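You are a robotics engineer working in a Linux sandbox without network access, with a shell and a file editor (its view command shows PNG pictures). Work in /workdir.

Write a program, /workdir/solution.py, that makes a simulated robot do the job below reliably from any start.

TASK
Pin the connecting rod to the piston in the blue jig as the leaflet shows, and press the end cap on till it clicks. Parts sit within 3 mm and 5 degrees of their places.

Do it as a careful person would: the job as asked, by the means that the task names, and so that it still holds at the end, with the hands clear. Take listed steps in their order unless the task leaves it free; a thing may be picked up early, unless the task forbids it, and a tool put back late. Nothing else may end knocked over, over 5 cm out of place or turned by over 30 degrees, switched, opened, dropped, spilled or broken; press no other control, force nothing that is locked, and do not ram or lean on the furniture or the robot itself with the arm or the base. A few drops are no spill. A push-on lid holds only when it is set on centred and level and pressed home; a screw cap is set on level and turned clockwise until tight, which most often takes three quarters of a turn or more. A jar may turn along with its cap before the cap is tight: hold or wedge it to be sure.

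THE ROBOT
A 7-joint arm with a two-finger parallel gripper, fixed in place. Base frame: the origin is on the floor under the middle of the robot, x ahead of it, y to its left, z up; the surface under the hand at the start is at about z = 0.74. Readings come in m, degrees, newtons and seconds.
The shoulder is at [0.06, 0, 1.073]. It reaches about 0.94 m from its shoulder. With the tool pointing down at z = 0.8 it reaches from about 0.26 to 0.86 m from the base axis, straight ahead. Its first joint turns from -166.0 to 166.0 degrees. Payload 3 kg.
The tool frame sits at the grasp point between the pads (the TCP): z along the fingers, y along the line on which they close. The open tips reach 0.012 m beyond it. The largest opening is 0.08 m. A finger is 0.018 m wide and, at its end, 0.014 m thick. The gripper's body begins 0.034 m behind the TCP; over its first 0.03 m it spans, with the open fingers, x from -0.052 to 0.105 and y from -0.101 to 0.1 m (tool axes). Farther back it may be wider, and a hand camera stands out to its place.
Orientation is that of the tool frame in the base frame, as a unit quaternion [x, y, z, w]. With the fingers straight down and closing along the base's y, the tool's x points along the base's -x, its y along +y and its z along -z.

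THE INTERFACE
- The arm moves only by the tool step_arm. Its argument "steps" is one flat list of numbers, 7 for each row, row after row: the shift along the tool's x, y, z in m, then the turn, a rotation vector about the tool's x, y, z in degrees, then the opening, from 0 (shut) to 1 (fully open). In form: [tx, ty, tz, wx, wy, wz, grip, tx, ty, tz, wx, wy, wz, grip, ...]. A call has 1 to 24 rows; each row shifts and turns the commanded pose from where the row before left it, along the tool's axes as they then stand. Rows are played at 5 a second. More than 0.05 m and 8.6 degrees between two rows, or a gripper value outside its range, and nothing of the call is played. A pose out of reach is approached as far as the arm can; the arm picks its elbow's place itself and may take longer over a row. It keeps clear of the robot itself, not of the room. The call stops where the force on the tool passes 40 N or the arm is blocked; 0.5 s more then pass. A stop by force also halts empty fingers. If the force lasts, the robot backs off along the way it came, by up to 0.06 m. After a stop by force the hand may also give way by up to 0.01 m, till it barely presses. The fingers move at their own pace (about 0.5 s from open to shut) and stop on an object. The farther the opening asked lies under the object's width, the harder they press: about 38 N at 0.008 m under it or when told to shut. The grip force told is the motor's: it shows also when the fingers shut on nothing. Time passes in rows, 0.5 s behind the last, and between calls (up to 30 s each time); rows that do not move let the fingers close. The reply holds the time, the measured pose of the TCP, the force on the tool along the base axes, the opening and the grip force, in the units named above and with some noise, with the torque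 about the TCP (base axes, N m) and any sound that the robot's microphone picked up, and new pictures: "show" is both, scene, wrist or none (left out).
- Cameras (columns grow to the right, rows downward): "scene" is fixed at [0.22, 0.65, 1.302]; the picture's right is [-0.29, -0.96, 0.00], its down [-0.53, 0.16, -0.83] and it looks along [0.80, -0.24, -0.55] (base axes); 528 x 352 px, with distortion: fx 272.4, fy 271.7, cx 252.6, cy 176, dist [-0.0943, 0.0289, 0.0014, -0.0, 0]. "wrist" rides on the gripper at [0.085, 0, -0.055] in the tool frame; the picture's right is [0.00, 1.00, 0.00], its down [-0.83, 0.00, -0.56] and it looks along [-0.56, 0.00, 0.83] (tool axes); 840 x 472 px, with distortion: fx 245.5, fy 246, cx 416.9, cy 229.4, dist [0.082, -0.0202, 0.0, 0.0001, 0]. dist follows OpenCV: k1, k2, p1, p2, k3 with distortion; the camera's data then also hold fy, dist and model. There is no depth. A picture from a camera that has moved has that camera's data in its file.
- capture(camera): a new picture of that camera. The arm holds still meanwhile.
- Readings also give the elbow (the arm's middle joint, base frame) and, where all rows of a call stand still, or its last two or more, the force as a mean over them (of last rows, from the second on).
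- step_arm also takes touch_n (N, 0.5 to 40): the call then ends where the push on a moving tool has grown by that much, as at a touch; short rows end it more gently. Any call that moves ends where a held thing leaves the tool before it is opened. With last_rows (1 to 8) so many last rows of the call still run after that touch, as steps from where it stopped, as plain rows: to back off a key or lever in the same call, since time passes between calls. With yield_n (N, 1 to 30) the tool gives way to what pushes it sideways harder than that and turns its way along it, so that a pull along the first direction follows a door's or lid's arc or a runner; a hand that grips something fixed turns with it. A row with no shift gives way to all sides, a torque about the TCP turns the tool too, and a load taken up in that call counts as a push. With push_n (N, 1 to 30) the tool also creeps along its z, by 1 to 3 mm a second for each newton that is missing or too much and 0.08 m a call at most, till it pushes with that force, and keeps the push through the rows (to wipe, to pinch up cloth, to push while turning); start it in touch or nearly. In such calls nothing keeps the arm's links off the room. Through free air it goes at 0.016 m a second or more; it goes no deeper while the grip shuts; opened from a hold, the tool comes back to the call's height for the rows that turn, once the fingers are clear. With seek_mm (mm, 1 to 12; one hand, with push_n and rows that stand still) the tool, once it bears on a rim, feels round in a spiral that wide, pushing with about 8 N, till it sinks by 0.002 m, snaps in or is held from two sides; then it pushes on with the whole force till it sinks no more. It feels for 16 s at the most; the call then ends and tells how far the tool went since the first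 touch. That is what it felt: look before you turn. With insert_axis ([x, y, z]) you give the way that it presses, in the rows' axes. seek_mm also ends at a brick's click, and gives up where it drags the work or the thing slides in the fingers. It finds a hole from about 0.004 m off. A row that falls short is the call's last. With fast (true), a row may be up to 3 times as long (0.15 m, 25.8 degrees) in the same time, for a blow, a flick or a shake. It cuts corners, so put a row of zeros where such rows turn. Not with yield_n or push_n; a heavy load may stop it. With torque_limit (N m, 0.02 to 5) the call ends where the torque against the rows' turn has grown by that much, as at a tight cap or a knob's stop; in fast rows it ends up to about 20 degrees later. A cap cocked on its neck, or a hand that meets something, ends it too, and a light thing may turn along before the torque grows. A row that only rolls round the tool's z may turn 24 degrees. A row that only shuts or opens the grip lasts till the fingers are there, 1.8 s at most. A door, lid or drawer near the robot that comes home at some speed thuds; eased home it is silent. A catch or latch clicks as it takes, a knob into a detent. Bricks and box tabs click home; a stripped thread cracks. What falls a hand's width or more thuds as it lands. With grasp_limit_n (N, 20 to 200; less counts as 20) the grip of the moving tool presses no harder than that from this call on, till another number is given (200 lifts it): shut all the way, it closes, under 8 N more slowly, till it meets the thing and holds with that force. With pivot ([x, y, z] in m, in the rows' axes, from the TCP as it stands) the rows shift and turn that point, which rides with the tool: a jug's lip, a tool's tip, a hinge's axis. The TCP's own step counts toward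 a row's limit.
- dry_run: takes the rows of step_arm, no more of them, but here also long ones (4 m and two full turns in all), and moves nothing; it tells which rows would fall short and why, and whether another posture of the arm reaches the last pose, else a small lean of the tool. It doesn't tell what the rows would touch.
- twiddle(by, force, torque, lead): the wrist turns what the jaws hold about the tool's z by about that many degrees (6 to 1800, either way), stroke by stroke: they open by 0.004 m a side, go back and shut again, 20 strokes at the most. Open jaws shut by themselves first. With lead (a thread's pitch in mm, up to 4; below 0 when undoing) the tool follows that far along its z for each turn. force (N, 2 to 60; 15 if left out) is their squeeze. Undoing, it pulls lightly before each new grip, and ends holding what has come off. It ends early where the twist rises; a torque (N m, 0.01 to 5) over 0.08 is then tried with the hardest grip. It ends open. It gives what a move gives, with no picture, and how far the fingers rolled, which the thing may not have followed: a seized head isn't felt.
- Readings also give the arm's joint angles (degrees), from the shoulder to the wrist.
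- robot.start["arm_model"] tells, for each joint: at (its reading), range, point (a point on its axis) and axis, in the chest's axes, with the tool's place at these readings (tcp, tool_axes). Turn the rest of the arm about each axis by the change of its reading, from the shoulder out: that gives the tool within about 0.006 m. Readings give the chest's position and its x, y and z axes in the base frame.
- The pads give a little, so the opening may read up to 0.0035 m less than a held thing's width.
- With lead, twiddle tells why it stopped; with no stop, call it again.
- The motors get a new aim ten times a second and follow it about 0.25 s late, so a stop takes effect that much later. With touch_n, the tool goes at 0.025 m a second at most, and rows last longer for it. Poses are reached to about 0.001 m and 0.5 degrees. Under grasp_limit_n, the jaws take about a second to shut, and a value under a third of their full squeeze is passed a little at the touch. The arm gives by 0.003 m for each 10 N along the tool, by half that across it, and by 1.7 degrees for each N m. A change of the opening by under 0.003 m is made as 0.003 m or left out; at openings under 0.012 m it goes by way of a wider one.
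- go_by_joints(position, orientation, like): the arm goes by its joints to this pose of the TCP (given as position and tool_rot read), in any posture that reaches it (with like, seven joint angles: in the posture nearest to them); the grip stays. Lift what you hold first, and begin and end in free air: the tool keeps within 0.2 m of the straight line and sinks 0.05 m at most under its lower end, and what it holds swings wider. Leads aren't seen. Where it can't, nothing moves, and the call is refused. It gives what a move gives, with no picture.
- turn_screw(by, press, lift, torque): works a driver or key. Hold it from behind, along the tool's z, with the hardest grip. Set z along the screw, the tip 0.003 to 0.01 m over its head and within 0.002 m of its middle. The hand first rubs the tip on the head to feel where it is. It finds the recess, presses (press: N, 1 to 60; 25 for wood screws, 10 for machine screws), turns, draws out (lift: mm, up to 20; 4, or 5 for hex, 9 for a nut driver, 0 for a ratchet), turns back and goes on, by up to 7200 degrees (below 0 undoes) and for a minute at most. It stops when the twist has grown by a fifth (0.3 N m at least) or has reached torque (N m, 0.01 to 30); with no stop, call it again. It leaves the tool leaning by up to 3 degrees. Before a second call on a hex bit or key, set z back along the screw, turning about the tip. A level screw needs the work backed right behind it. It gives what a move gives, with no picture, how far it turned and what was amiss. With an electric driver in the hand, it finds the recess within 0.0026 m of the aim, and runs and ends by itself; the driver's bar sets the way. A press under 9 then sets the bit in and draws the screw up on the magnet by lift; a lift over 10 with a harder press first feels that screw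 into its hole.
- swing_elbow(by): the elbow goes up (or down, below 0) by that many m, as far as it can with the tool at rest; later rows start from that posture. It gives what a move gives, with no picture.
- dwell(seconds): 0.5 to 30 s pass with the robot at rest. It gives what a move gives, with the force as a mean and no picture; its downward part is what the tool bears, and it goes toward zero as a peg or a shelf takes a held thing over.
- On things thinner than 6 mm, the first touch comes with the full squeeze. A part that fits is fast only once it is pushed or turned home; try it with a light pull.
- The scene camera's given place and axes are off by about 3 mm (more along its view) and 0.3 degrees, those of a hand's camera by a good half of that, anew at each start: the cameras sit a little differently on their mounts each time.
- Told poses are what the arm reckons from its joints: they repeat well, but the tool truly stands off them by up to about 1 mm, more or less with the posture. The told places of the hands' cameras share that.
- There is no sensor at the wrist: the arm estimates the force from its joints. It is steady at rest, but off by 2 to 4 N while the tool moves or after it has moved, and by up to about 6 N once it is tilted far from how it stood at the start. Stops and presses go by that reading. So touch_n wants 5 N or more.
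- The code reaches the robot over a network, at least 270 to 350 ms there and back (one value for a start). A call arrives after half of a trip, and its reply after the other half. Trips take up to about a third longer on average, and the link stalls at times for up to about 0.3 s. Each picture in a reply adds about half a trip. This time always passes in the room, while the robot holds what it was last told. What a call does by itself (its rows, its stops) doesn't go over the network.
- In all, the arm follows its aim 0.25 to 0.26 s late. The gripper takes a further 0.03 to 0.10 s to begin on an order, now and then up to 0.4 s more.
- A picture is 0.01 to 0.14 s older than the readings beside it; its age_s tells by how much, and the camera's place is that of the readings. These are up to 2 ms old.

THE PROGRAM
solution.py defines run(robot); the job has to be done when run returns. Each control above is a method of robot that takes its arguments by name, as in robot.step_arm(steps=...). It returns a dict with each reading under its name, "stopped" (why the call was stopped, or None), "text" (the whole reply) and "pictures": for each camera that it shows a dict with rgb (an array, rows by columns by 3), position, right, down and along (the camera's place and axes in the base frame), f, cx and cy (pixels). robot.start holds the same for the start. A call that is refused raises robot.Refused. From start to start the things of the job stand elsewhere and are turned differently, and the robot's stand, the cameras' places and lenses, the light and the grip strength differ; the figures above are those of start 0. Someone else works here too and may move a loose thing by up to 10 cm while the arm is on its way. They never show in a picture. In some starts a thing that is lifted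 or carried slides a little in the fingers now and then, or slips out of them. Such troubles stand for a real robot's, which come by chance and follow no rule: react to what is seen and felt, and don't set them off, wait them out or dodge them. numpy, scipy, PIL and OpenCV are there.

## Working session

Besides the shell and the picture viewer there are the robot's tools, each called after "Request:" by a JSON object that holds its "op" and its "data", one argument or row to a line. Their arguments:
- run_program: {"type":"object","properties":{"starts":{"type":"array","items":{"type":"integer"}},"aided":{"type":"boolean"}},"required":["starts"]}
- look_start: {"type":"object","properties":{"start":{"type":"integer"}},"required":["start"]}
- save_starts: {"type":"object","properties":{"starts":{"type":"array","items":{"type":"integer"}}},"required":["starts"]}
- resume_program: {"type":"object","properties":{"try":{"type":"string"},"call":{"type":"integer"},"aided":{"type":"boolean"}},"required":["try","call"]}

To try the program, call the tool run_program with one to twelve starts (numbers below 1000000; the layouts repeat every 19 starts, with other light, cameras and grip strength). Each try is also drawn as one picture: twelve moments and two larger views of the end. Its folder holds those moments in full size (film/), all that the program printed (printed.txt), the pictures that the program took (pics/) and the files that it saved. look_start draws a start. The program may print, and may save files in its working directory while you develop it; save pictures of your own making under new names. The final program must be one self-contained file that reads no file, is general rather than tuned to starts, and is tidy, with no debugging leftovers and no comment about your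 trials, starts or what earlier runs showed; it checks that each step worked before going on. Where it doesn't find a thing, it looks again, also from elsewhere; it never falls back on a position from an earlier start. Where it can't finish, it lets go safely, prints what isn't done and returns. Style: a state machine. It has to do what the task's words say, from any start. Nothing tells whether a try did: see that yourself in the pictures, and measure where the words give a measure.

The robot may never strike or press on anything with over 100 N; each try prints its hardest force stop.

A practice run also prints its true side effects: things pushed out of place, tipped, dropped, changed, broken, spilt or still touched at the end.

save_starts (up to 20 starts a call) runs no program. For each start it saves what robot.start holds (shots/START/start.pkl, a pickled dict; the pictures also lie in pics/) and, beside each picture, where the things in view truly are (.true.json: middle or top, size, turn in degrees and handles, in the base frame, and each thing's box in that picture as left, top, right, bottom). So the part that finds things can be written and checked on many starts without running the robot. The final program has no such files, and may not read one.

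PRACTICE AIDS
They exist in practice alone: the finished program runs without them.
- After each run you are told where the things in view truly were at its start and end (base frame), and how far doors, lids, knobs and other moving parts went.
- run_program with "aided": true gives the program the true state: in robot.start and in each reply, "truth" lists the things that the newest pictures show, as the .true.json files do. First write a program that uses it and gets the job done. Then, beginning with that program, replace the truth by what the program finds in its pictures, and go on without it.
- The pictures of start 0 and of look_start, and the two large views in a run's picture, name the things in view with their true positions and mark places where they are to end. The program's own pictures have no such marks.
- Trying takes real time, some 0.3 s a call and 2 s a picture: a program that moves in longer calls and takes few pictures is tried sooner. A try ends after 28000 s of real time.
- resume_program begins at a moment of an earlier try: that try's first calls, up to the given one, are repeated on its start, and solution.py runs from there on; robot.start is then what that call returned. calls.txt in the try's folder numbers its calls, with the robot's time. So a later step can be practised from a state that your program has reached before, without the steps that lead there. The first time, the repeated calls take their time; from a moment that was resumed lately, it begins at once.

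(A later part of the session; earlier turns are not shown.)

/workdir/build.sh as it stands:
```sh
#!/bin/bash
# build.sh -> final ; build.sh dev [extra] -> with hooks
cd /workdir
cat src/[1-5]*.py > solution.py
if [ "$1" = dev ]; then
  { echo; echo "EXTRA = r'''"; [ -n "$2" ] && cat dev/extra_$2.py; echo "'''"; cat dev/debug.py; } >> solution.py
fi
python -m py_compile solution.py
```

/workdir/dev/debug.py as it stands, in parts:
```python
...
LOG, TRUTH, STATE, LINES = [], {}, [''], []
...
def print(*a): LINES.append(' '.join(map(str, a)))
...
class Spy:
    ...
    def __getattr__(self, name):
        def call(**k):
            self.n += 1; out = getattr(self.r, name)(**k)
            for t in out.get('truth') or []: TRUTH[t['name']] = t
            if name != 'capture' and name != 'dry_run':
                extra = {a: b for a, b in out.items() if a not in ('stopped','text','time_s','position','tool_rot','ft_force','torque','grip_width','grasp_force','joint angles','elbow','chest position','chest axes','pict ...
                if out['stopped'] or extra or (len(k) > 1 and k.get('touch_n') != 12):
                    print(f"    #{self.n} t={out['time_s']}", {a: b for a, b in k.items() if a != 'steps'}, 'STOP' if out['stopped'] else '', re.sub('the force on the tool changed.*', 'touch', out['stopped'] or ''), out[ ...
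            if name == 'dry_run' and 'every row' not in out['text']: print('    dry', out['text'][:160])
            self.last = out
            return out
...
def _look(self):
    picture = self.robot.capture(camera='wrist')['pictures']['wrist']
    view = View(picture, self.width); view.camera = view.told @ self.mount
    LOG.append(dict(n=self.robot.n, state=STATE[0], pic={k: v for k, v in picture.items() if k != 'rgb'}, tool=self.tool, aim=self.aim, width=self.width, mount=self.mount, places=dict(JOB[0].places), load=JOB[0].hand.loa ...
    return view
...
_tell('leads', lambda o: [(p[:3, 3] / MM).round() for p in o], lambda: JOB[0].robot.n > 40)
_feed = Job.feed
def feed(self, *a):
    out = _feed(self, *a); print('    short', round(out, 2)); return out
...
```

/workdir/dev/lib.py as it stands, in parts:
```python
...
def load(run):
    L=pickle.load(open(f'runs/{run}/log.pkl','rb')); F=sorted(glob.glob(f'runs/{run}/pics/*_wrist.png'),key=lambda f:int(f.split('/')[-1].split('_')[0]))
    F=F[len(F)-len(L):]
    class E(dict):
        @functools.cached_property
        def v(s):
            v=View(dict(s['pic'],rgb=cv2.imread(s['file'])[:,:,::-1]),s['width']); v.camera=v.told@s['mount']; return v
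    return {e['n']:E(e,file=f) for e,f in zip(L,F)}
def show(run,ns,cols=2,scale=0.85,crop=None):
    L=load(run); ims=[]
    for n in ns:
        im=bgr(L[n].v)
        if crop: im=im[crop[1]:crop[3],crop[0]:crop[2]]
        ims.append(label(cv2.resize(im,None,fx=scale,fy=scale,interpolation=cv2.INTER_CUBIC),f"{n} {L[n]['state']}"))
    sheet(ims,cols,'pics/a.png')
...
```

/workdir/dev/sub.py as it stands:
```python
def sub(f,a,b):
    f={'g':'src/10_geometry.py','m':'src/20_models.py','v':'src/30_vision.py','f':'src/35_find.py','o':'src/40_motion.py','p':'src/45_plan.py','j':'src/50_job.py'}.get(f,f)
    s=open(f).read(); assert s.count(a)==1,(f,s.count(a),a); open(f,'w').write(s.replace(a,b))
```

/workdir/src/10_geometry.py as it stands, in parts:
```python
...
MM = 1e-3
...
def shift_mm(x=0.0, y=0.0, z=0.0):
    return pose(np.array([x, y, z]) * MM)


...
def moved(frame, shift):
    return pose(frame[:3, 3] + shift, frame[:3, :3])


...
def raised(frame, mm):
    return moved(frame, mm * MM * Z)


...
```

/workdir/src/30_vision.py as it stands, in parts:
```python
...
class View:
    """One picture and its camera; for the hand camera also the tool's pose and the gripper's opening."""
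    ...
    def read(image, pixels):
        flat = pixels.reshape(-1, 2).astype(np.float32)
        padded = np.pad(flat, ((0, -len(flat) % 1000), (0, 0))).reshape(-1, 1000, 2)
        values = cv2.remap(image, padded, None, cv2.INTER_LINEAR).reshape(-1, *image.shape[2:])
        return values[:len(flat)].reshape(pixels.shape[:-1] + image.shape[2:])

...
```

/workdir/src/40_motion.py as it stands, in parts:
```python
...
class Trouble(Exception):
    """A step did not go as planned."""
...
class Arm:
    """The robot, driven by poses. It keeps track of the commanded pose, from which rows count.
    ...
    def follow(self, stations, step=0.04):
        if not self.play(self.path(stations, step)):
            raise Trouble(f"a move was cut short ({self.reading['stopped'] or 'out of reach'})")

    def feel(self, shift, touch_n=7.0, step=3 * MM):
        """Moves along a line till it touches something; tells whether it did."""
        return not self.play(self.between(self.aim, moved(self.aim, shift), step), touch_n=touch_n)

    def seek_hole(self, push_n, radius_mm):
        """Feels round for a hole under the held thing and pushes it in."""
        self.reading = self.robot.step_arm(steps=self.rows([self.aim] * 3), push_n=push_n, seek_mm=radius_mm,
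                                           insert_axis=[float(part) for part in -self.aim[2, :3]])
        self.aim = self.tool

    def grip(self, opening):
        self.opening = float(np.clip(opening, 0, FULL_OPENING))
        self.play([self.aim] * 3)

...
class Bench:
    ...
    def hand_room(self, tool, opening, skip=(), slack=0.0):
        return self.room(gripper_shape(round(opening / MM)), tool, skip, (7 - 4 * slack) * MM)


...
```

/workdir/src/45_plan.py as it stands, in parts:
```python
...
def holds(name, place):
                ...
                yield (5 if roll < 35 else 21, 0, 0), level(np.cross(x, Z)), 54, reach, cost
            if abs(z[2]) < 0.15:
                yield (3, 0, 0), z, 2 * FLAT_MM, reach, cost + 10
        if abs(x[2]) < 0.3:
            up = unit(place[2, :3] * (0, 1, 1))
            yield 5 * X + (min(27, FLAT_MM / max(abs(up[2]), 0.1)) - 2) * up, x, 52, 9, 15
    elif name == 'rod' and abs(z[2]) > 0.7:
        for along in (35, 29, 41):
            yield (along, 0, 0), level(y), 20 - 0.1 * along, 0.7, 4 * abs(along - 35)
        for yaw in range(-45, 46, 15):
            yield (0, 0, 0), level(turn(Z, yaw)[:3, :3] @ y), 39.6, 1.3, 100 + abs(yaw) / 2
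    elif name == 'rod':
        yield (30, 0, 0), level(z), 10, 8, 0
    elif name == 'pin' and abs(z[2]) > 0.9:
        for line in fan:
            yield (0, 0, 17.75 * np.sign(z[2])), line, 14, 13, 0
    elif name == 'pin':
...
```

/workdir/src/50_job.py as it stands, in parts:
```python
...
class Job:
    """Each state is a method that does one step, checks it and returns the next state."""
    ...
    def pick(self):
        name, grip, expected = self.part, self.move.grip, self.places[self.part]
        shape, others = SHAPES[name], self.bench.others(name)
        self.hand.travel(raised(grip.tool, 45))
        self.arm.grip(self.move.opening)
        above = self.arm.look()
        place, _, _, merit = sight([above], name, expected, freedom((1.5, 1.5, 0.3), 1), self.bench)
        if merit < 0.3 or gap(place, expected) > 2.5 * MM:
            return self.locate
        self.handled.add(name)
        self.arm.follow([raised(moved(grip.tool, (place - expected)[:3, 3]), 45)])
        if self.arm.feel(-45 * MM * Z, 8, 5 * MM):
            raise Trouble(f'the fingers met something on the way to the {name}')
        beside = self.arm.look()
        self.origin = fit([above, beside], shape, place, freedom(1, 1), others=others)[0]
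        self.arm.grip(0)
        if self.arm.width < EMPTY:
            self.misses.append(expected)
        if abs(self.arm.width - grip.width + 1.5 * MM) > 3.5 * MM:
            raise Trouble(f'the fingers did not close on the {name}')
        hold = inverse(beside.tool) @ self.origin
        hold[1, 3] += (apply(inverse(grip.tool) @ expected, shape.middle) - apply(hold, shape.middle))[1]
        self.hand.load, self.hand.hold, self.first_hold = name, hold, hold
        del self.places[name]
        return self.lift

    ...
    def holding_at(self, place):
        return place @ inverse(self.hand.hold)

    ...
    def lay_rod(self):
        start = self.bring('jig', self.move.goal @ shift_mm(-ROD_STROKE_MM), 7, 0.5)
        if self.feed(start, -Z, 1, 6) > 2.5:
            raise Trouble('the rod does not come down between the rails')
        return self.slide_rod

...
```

```bash
cd /workdir && cat > /tmp/e.py <<'EOF'
exec(open('dev/sub.py').read())
sub('o',"""            raise Trouble(f"a move was cut short ({self.reading['stopped'] or 'out of reach'})")
""","""            raise Trouble(f"a move was cut short ({self.reading['stopped'] or 'out of reach'})")
        drift = (self.tool - self.aim)[:3, 3]
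        self.aim = moved(self.aim, drift - np.clip(drift, -0.6 * MM, 0.6 * MM))
""")
sub('o',"""    def seek_hole(""","""    def descend(self, goal):
        \"\"\"Comes down to a pose in two stretches, the second making up for the first; tells whether it got there.\"\"\"
        return not any(self.feel((raised(goal, height_mm) - self.tool)[:3, 3], 8, 4 * MM) for height_mm in (8, 0))

    def seek_hole(""")
sub('j',"""        self.arm.follow([raised(moved(grip.tool, (place - expected)[:3, 3]), 45)])
        if self.arm.feel(-45 * MM * Z, 8, 5 * MM):
""","""        if not self.arm.descend(moved(grip.tool, (place - expected)[:3, 3])):
""")
sub('p',"20 - 0.1 * along, 0.7, 4","20 - 0.1 * along, -0.5, 4")
sub('j',"""        if self.feed(start, -Z, 1, 6) > 2.5:
""","""        over_dowels = self.holding_at(self.move.goal @ shift_mm(-16))
        if self.bench.hand_room(over_dowels, self.arm.width) < 0.7 * MM:
            raise Trouble('the fingers would catch on the dowels')
        if self.feed(start, -Z, 1, 6) > 2.5:
""")
sub('dev/debug.py',"""_feed = Job.feed
""","""_de = Arm.descend
def descend(self, goal):
    out = _de(self, goal); print('    descent error', (self.tool - goal)[:3, 3] / MM, 'aim', (self.tool - self.aim)[:3, 3] / MM); return out
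Arm.descend = descend
_feed = Job.feed
""")
sub('dev/debug.py',"""    picture = self.robot.capture(camera='wrist')['pictures']['wrist']
""","""    reply = self.robot.capture(camera='wrist'); picture = reply['pictures']['wrist']
    if STATE[0].startswith('pick'): print('    cam-tool', (View(picture).tool - self.tool)[:3, 3] / MM, (np.array(reply['position']) - self.reading['position']) / MM if 'position' in reply else list(reply))
""")
sub('dev/debug.py',"(len(k) > 1 and k.get('touch_n') != 12)","(len(k) > 1 and k.get('touch_n') not in (8, 12))")
sub('dev/debug.py',"'stopped in'))}","'stopped in','stops so'))}")
EOF
python /tmp/e.py; ./build.sh dev; grep -n "set_cap:cap" -A8 runs/018_start7/trace.txt | head -40 | cut -c1-200
```

```text
111:[set_cap:cap] #162 t=295.1
112-    held #164 q 0.74 at [-2.02 -0.08  8.23] change [ 0.01 -0.04 -0.05  0.   -0.16  0.  ] w 17.7 | vs seat [ -2.08  -0.57  17.02   0.01   0.75 -61.33]
113-set_cap: the cap sits too badly in the fingers
114-[recover:cap] #164 t=298.8
115-[set_aside:cap] #165 t=301.3
116-    held #167 q 0.8 at [-1.99 -0.06  8.24] change [ 0.02  0.03  0.01 -0.03  0.04  0.  ] w 17.7
117-    #169 t=308.1 {'touch_n': 6} STOP stopped in row 6: touch [0.4546, 0.1511, 0.7529] [1.5, 1.6, 1.6] 0.0177 
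118-    short 0.39
119-[check_last:cap] #172 t=313.4
--
134:[set_cap:cap] #191 t=339.1
135-    held #193 q 0.79 at [-2.48 -0.08  9.57] change [-0.02  0.01 -0.02  0.01  0.06 -0.  ] w 17.5 | vs seat [ -1.91   0.04  18.15  -0.32   0.91 -89.64]
136-    held #195 q 0.64 at [-2.51 -0.05  9.46] change [-0.03  0.03 -0.12 -0.01 -0.59  0.  ] w 17.5 | vs seat [  0.37  -0.54   7.43   0.15   0.46 -90.15]
137-    held #197 q 0.74 at [-2.48 -0.01  9.53] change [ 0.03  0.04  0.08 -0.03  0.46 -0.  ] w 17.5 | vs seat [  0.27   0.3    6.64  -0.74   1.36 -90.13]
138-    #198 t=350.1 {'touch_n': 6}   [0.6349, 0.2281, 0.8134] [0.5, -0.8, 3.4] 0.0175 
139-    short 0.31
140-[check_cap:cap] #201 t=355.8
141-    piston q 0.63
142-    colour_shares [0.85 0.  ]
```

Request:
{"op": "run_program", "data": {
  "starts": [2,3,7,13,14,16],
  "aided": true
}}

```text
start 2: the program ran to its end; ended at 300 s after 152 calls; force stops 0; side effects: none; picture: runs/019_start2/film.png
truly, at the start (base frame, m): piston middle [0.739, 0.503, 0.765], turned -24.0 degrees; connecting rod middle [0.746, 0.226, 0.748], turned -85.0 degrees; piston pin middle [0.427, 0.056, 0.758], turned -147.0 degrees; end cap middle [0.455, 0.269, 0.745], turned 112.0 degrees
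truly, at the end (base frame, m): piston middle [0.635, 0.285, 0.78], turned -90.0 degrees; connecting rod middle [0.635, 0.232, 0.779], turned -90.0 degrees; end cap middle [0.635, 0.28, 0.802], turned 112.0 degrees; leaflet middle [0.916, 0.271, 0.873], turned -96.0 degrees
survey lay_piston lay_rod slide_rod insert_pin set_cap press_cap
peak MB 365 cpu 54
    held #69 q 0.71 at [-1.94  0.1  11.09] SLID [-0.75  0.08 -0.19 -0.56 -0.78  3.54] w 39.4
    held #73 q 0.77 at [-2.13  0.2  11.23] SLID [ 0.1   0.05 -0.07  0.76  0.26 -3.78] w 39.4 | vs seat [-38.96  -0.17   6.99  -0.09  -0.09   4.01]
Done: the rod is pinned to the piston and the end cap is home.

start 3: the program ran to its end; ended at 329 s after 162 calls; force stops 0; side effects: none; picture: runs/019_start3/film.png
truly, at the start (base frame, m): piston middle [0.781, 0.231, 0.765], turned 43.0 degrees; connecting rod middle [0.735, -0.081, 0.748], turned 35.0 degrees; piston pin middle [0.507, 0.232, 0.758], turned -16.0 degrees; end cap middle [0.52, -0.054, 0.745], turned -79.0 degrees
truly, at the end (base frame, m): piston middle [0.636, 0.185, 0.78], turned -90.0 degrees; connecting rod middle [0.635, 0.131, 0.779], turned -90.0 degrees; end cap middle [0.636, 0.179, 0.803], turned 102.0 degrees; leaflet middle [0.947, 0.119, 0.873], turned -94.0 degrees
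survey lay_piston lay_rod slide_rod insert_pin set_cap press_cap
peak MB 374 cpu 56
Done: the rod is pinned to the piston and the end cap is home.

start 7: the program ran to its end; ended at 379 s after 193 calls; force stops 0; side effects: none; picture: runs/019_start7/film.png
truly, at the start (base frame, m): piston middle [0.797, 0.158, 0.765], turned -96.0 degrees; connecting rod middle [0.71, -0.133, 0.748], turned -46.0 degrees; end cap middle [0.454, 0.156, 0.745], turned 171.0 degrees
truly, at the end (base frame, m): piston middle [0.636, 0.235, 0.78], turned -90.0 degrees; connecting rod middle [0.635, 0.182, 0.779], turned -90.0 degrees; end cap middle [0.635, 0.23, 0.803], turned 171.0 degrees; leaflet middle [0.962, 0.207, 0.873], turned -89.0 degrees
survey lay_piston recover lay_piston lay_rod recover lay_rod slide_rod insert_pin set_cap press_cap
peak MB 374 cpu 83
lay_piston: a move was cut short (stopped in row 5: the held thing left the tool; the commanded pose is now the measured one)
lay_rod: a move was cut short (stopped in row 10: the held thing left the tool; the commanded pose is now the measured one)
Done: the rod is pinned to the piston and the end cap is home.

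start 13: the program ran to its end; ended at 934 s after 495 calls; force stops 0; side effects: none; picture: runs/019_start13/film.png
truly, at the start (base frame, m): piston middle [0.484, 0.171, 0.765], turned 144.0 degrees; connecting rod middle [0.715, 0.204, 0.748], turned -37.0 degrees; piston pin middle [0.485, -0.057, 0.758], turned -61.0 degrees; end cap middle [0.787, -0.083, 0.745], turned 90.0 degrees
truly, at the end (base frame, m): piston middle [0.585, 0.184, 0.78], turned -90.0 degrees; connecting rod middle [0.585, 0.131, 0.779], turned -90.0 degrees; piston pin middle [0.585, 0.18, 0.779], turned 114.0 degrees; leaflet middle [0.894, 0.193, 0.873], turned -92.0 degrees
survey lay_piston lay_rod recover lay_rod recover recover lay_rod recover lay_rod slide_rod insert_pin set_cap recover set_aside recover set_cap recover set_aside set_cap recover survey survey survey survey survey survey survey survey survey survey
peak MB 373 cpu 139
lay_rod: a move was cut short (stopped in row 5: the held thing left the tool; the commanded pose is now the measured one)
lay_rod: a move was cut short (stopped in row 5: the held thing left the tool; the commanded pose is now the measured one)
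lift: a move was cut short (stopped in row 5: the held thing left the tool; the commanded pose is now the measured one)
lay_rod: a move was cut short (stopped in row 4: the held thing left the tool; the commanded pose is now the measured one)
    held #166 q 0.57 at [-36.33  -0.02  11.92] SLID [-1.76  0.4   0.38  1.56 -1.27 -0.46] w 16.1 | vs seat [-41.43  -1.11  17.57   1.35   1.37   0.59]
set_cap: there is no free way
check_pin: the jig cannot be looked at
set_cap: the cap sits too badly in the fingers
set_cap: a move was cut short (stopped in row 7: the held thing left the tool; the commanded pose is now the measured one)
Not done: the end cap pressed home.

start 14: the program ran to its end; ended at 635 s after 345 calls; force stops 0; side effects: none; picture: runs/019_start14/film.png
truly, at the start (base frame, m): piston middle [0.531, 0.392, 0.765], turned 105.0 degrees; connecting rod middle [0.51, -0.115, 0.748], turned -32.0 degrees; piston pin middle [0.634, -0.152, 0.758], turned 179.0 degrees; end cap middle [0.767, -0.006, 0.745], turned -91.0 degrees
truly, at the end (base frame, m): piston middle [0.636, 0.185, 0.78], turned -90.0 degrees; connecting rod middle [0.635, 0.132, 0.779], turned -91.0 degrees; end cap middle [0.636, 0.179, 0.803], turned 12.0 degrees; leaflet middle [0.967, 0.209, 0.873], turned -89.0 degrees
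survey lay_piston recover set_aside recover set_aside set_aside lay_piston lay_rod slide_rod insert_pin set_cap recover set_cap recover set_aside set_cap recover set_cap press_cap
peak MB 374 cpu 108
lay_piston: a move was cut short (stopped in row 14: the held thing left the tool; the commanded pose is now the measured one)
set_aside: a move was cut short (stopped in row 5: the held thing left the tool; the commanded pose is now the measured one)
    held #124 q 0.67 at [-12.24  -0.01   5.25] SLID [ -3.5   -0.02  -4.71  -0.21 -15.97  -0.3 ] w 53.7
set_cap: a move was cut short (stopped in row 8: the held thing left the tool; the commanded pose is now the measured one)
set_cap: the cap sits too badly in the fingers
set_cap: a move was cut short (stopped in row 6: the held thing left the tool; the commanded pose is now the measured one)
Done: the rod is pinned to the piston and the end cap is home.

start 16: the program ran to its end; ended at 346 s after 174 calls; force stops 0; side effects: none; picture: runs/019_start16/film.png
truly, at the start (base frame, m): piston middle [0.487, 0.211, 0.765], turned -136.0 degrees; connecting rod middle [0.71, 0.193, 0.748], turned -151.0 degrees; piston pin middle [0.638, -0.055, 0.758], turned 59.0 degrees; end cap middle [0.68, 0.048, 0.745], turned 21.0 degrees
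truly, at the end (base frame, m): piston middle [0.585, 0.185, 0.78], turned -90.0 degrees; connecting rod middle [0.585, 0.132, 0.779], turned -90.0 degrees; end cap middle [0.585, 0.18, 0.802], turned -163.0 degrees; leaflet middle [0.904, 0.199, 0.873], turned -93.0 degrees
survey lay_piston lay_rod slide_rod insert_pin set_cap recover set_cap press_cap
peak MB 373 cpu 56
set_cap: a move was cut short (stopped in row 6: the held thing left the tool; the commanded pose is now the measured one)
Done: the rod is pinned to the piston and the end cap is home.
```

```bash
cd /workdir && awk '/locate:cap/{f=1} f' runs/019_start13/trace.txt | grep -v "cam-tool" | cut -c1-200 | head -100; grep -h "cam-tool\|descent" runs/019_start2/trace.txt | head -12
```

```text
[locate:cap] #206 t=368.7
    recognise_again [array([0.7 , 1.23, 0.89]), array([0.69, 1.21, 0.88])]
     cap [787.7  -83.11 742.95] tilt 1.1 yaw -26 err [ 0.7  -0.11 -2.05] 0
[choose_grip:cap] #210 t=379.5
    move JIG open 41 w 19 pick yaw/lean 90 0 goal [585.21 179.09 813.28] 90 1
[pick:cap] #211 t=379.5
    sight [0.8  1.36 1.02]
    descent error [-0.03  0.08 -0.59] aim [ 0.94  0.13 -0.02]
[lift:cap] #218 t=393.9
    held #220 q 0.68 at [ 0.26 -0.08  9.09] change [ 0.12 -0.06 -0.11  0.02  0.05  0.  ] w 17.7
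[set_cap:cap] #220 t=395.7
set_cap: there is no free way
[recover:cap] #220 t=395.7
[set_aside:cap] #221 t=398.3
    held #223 q 0.7 at [ 0.36 -0.09  9.02] change [ 0.1  -0.02 -0.07  0.01 -0.11  0.  ] w 17.7
    #225 t=404.3 {'touch_n': 6} STOP stopped in row 7: touch [0.7876, -0.083, 0.7524] [0.2, -1.0, -1.2] 0.0177 
    short 0.21
[check_last:cap] #228 t=409.8
[check_pin:cap] #228 t=409.8
check_pin: the jig cannot be looked at
    off seat [ 0.  -0.  -1.1  0.   0.   0. ] -> recover
[recover:cap] #228 t=409.8
[check_last:cap] #231 t=419.5
[check_pin:cap] #231 t=419.5
    piston q 0.55
    pin_end [16.  1.]
    off seat [ 0.   0.  -0.6  0.   0.   0. ] -> locate
[locate:cap] #235 t=428.0
    recognise_again [array([0.71, 1.23, 0.89]), array([0.71, 1.23, 0.89])]
     cap [788.63 -83.24 742.97] tilt 0.1 yaw 1 err [ 0.63 -0.24 -2.03] 0
[choose_grip:cap] #239 t=438.8
    move JIG open 41 w 19 pick yaw/lean 30 4 goal [584.81 179.15 814.13] 89 4
[pick:cap] #240 t=438.8
    sight [0.82 1.36 1.02]
    descent error [-0.18  0.12 -0.29] aim [0.21 0.28 0.26]
[lift:cap] #247 t=452.3
    held #249 q 0.8 at [ 0.75 -0.01  9.23] change [-0.06 -0.02 -0.19 -0.04  0.13  0.  ] w 17.7
[set_cap:cap] #249 t=454.1
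    held #251 q 0.7 at [0.87 0.03 9.12] change [ 0.13  0.04 -0.11  0.04 -0.06 -0.  ] w 17.7 | vs seat [ -0.04   1.46  17.58  -1.47   0.55 -29.  ]
set_cap: the cap sits too badly in the fingers
[recover:cap] #251 t=459.0
[set_aside:cap] #252 t=461.4
    held #254 q 0.8 at [ 0.97 -0.04  9.1 ] change [ 0.1  -0.07 -0.03  0.    0.18 -0.  ] w 17.7
    #256 t=470.0 {'touch_n': 6} STOP stopped in row 6: touch [0.7888, -0.0824, 0.7528] [0.7, -1.3, 0.9] 0.0177 
    short 0.49
[check_last:cap] #259 t=475.4
[check_pin:cap] #259 t=475.4
    piston q 0.64
    pin_end [15.5  1. ]
    off seat [ 0.   0.  -1.1  0.   0.   0. ] -> locate
[locate:cap] #263 t=480.1
    recognise_again [array([0.71, 1.23, 0.89]), array([0.72, 1.24, 0.91])]
     cap [789.39 -82.44 742.84] tilt 0.1 yaw 0 err [ 0.39 -0.44 -2.16] 0
[choose_grip:cap] #267 t=490.9
    move JIG open 41 w 19 pick yaw/lean -90 0 goal [585.04 179.1  813.32] 90 0
[pick:cap] #268 t=490.9
    sight [0.81 1.37 1.02]
    descent error [-0.12 -0.58 -0.25] aim [-0.71  0.04  0.17]
[lift:cap] #276 t=513.5
    held #278 q 0.76 at [ 0.66 -0.07  9.3 ] change [-0.18 -0.07 -0.25 -0.07 -0.3  -0.  ] w 17.7
[set_cap:cap] #278 t=515.3
    #279 t=518.4 {} STOP stopped in row 7: the held thing left the tool; the commanded pose is now the measured one [0.7712, -0.0726, 0.9002] [1.0, -0.5, -0.9] 0.0 {'heard': 'thud'}
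set_cap: a move was cut short (stopped in row 7: the held thing left the tool; the commanded pose is now the measured one)
[recover:cap] #279 t=518.4
[check_last:cap] #282 t=523.6
[check_pin:cap] #282 t=523.6
    piston q 0.61
    pin_end [15.5  1. ]
    off seat [ 0.   0.  -1.1  0.   0.   0. ] -> locate
[locate:cap] #286 t=529.6
    recognise_again [array([0.02, 0.02, 0.  ]), array([0.03, 0.03, 0.  ])]
    leads []
[locate:cap] #290 t=540.0
[survey:cap] #290 t=540.0
[find_parts:cap] #310 t=573.4
    leads []
[locate:cap] #310 t=573.4
[survey:cap] #310 t=573.4
[find_parts:cap] #330 t=613.7 [-118.3, -27.6, 133.4, 128.2, 34.1, 37.0, -99.9]
    leads []
[locate:cap] #330 t=613.7 [-118.3, -27.6, 133.4, 128.2, 34.1, 37.0, -99.9]
[survey:cap] #330 t=613.7 [-118.3, -27.6, 133.4, 128.2, 34.1, 37.0, -99.9]
    #332 t=623.6 {'position': [0.4825206687782357, 0.1317484545867893, 1.0198650725725873], 'orientation': [-0.1504492429007782, 0.9886177346733076, 0.0, 0.0], 'like': [17.305923462120145, 0, 0, 135, 
[find_parts:cap] #352 t=653.3
    leads []
[locate:cap] #352 t=653.3
[survey:cap] #352 t=653.3
[find_parts:cap] #372 t=691.6
    leads []
[locate:cap] #372 t=691.6
[survey:cap] #372 t=691.6
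[find_parts:cap] #392 t=731.4
    leads []
[locate:cap] #392 t=731.4
[survey:cap] #392 t=731.4
[find_parts:cap] #412 t=767.5
    leads []
[locate:cap] #412 t=767.5
[survey:cap] #412 t=767.5
[find_parts:cap] #432 t=806.3 [-114.7, -29.8, 129.7, 127.8, 37.6, 38.6, -102.2]
    cam-tool [ 0.23 -0.01 -0.52] ['stopped', 'text', 'taken', 'truth', 'pictures']
    descent error [ 0.56 -0.49  0.29] aim [0.22 0.36 0.72]
    cam-tool [-0.24 -0.12 -0.53] ['stopped', 'text', 'taken', 'truth', 'pictures']
    cam-tool [-0.02 -0.24 -0.46] ['stopped', 'text', 'taken', 'truth', 'pictures']
    descent error [-0.27 -0.05 -0.29] aim [1.15 0.3  0.04]
    cam-tool [-0.03 -0.04 -0.35] ['stopped', 'text', 'taken', 'truth', 'pictures']
    cam-tool [-0.09  0.05 -0.74] ['stopped', 'text', 'taken', 'truth', 'pictures']
    descent error [-0.58 -0.23  0.2 ] aim [ 0.22 -0.27 -0.9 ]
    cam-tool [ 0.12 -0.04 -0.43] ['stopped', 'text', 'taken', 'truth', 'pictures']
    cam-tool [ 0.07  0.09 -0.38] ['stopped', 'text', 'taken', 'truth', 'pictures']
    descent error [-0.14  0.13 -0.39] aim [ 0.75 -0.02  0.22]
    cam-tool [ 0.13 -0.13 -0.31] ['stopped', 'text', 'taken', 'truth', 'pictures']
```

View /workdir/runs/019_start13/film.png

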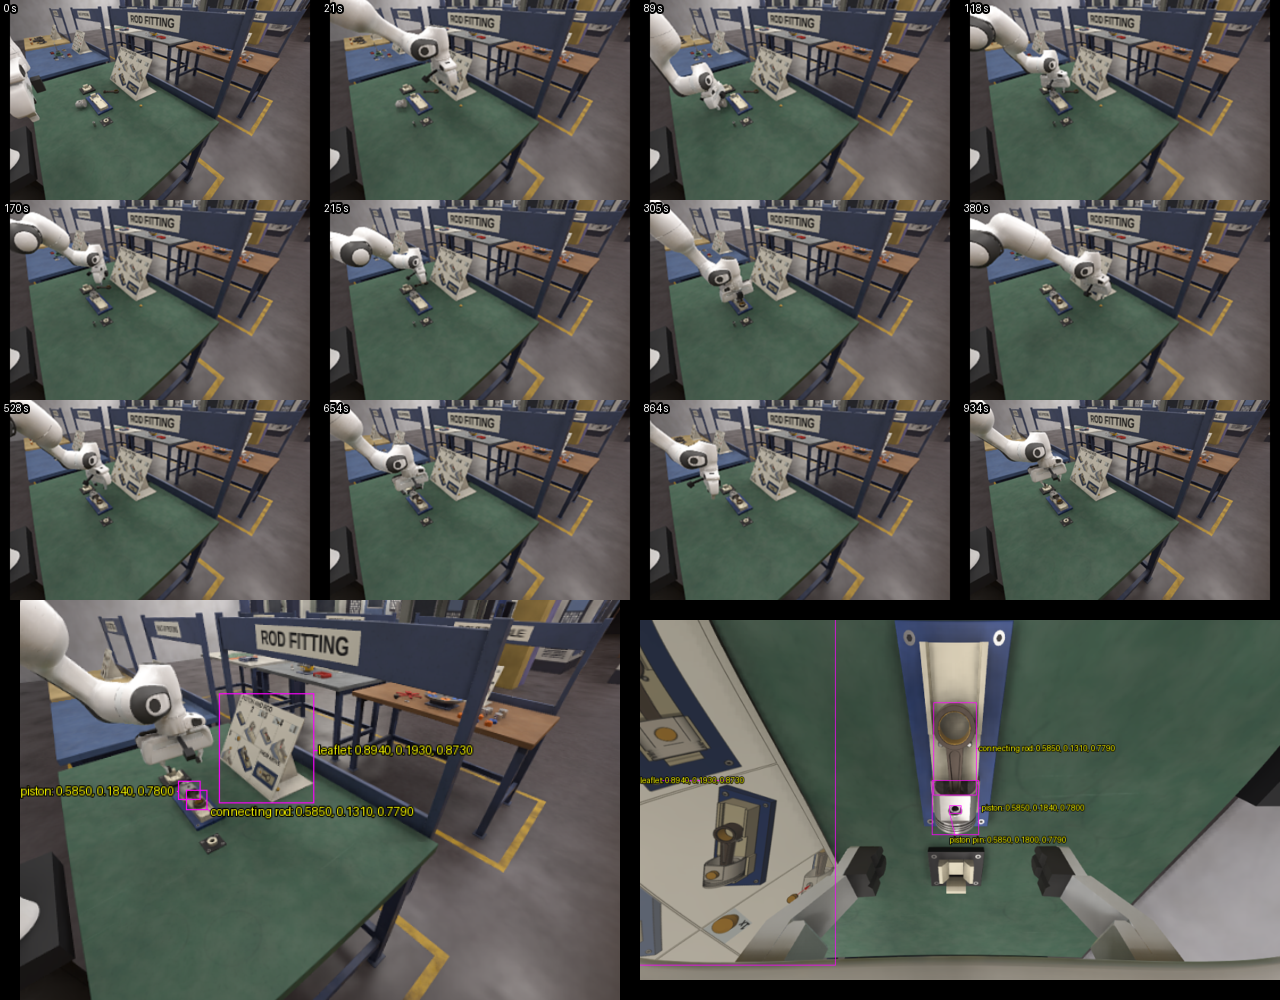

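```bash
cd /workdir && python - <<'EOF'
exec(open('dev/lib.py').read())
L=load('019_start13'); last=None
for n,e in L.items():
    c=e['truth'].get('end cap',{}).get('centre')
    if c!=last: print(n,e['state'],c)
    last=c
show('019_start13',[288,292,294,296,298,302],cols=2,scale=1.0)
EOF
grep -h "^     cap \[" runs/01[89]_start*/trace.txt | awk -F'err' '{print $2}' | tr '\n' ' '
```

```text
2 find_jig:piston [0.787, -0.083, 0.745]
220 lift:cap [0.787, -0.083, 0.781]
223 set_aside:cap [0.787, -0.083, 0.765]
233 check_pin:cap [0.788, -0.083, 0.745]
249 lift:cap [0.788, -0.083, 0.78]
251 set_cap:cap [0.583, 0.179, 0.819]
254 set_aside:cap [0.789, -0.082, 0.765]
261 check_pin:cap [0.789, -0.082, 0.745]
278 lift:cap [0.79, -0.082, 0.78]
284 check_pin:cap [0.851, 0.03, 0.748]
 [ 0.91 -0.32 -0.12] 0  [ 0.82 -0.37  0.07] 0  [0.81 0.52 0.08] 0  [ 0.09 -1.06 -0.77] 0  [ 0.15 -1.09 -0.77] 0  [-0.86 -0.17  0.1 ] 0  [-0.94  0.03  0.  ] 0  [-0.77  0.19  0.05] 0  [-0.64 -1.43 -0.76] 0  [-0.33 -1.21 -1.15] 0  [-0.   -0.43 -0.73] 0  [ 0.45 -0.09 -0.49] 0  [-0.51  0.27 -0.04] 0  [-0.18 -1.73  1.97] 0  [ 0.7  -0.11 -2.05] 0  [ 0.63 -0.24 -2.03] 0  [ 0.39 -0.44 -2.16] 0  [-0.28  0.    2.28] 0  [-0.16  0.15 -1.29] 0  [-0.65 -0.13 -0.18] 0  [-0.41  0.15 -0.05] 0  [-0.13 -0.42 -0.62] 0  [-0.43 -0.27 -0.22] 0  [-1.51 -0.67 -0.75] 0  [-1.46 -0.35 -0.39] 0  [-1.09 -0.46 -0.73] 0  [0.71 0.46 0.11] 0  [0.51 0.71 0.12] 0  [ 0.06 -1.16  0.17] 0  [ 0.26 -0.88 -0.21] 0  [ 0.02 -0.23 -0.82] 0  [ 0.08 -0.21 -0.36] 0 
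```

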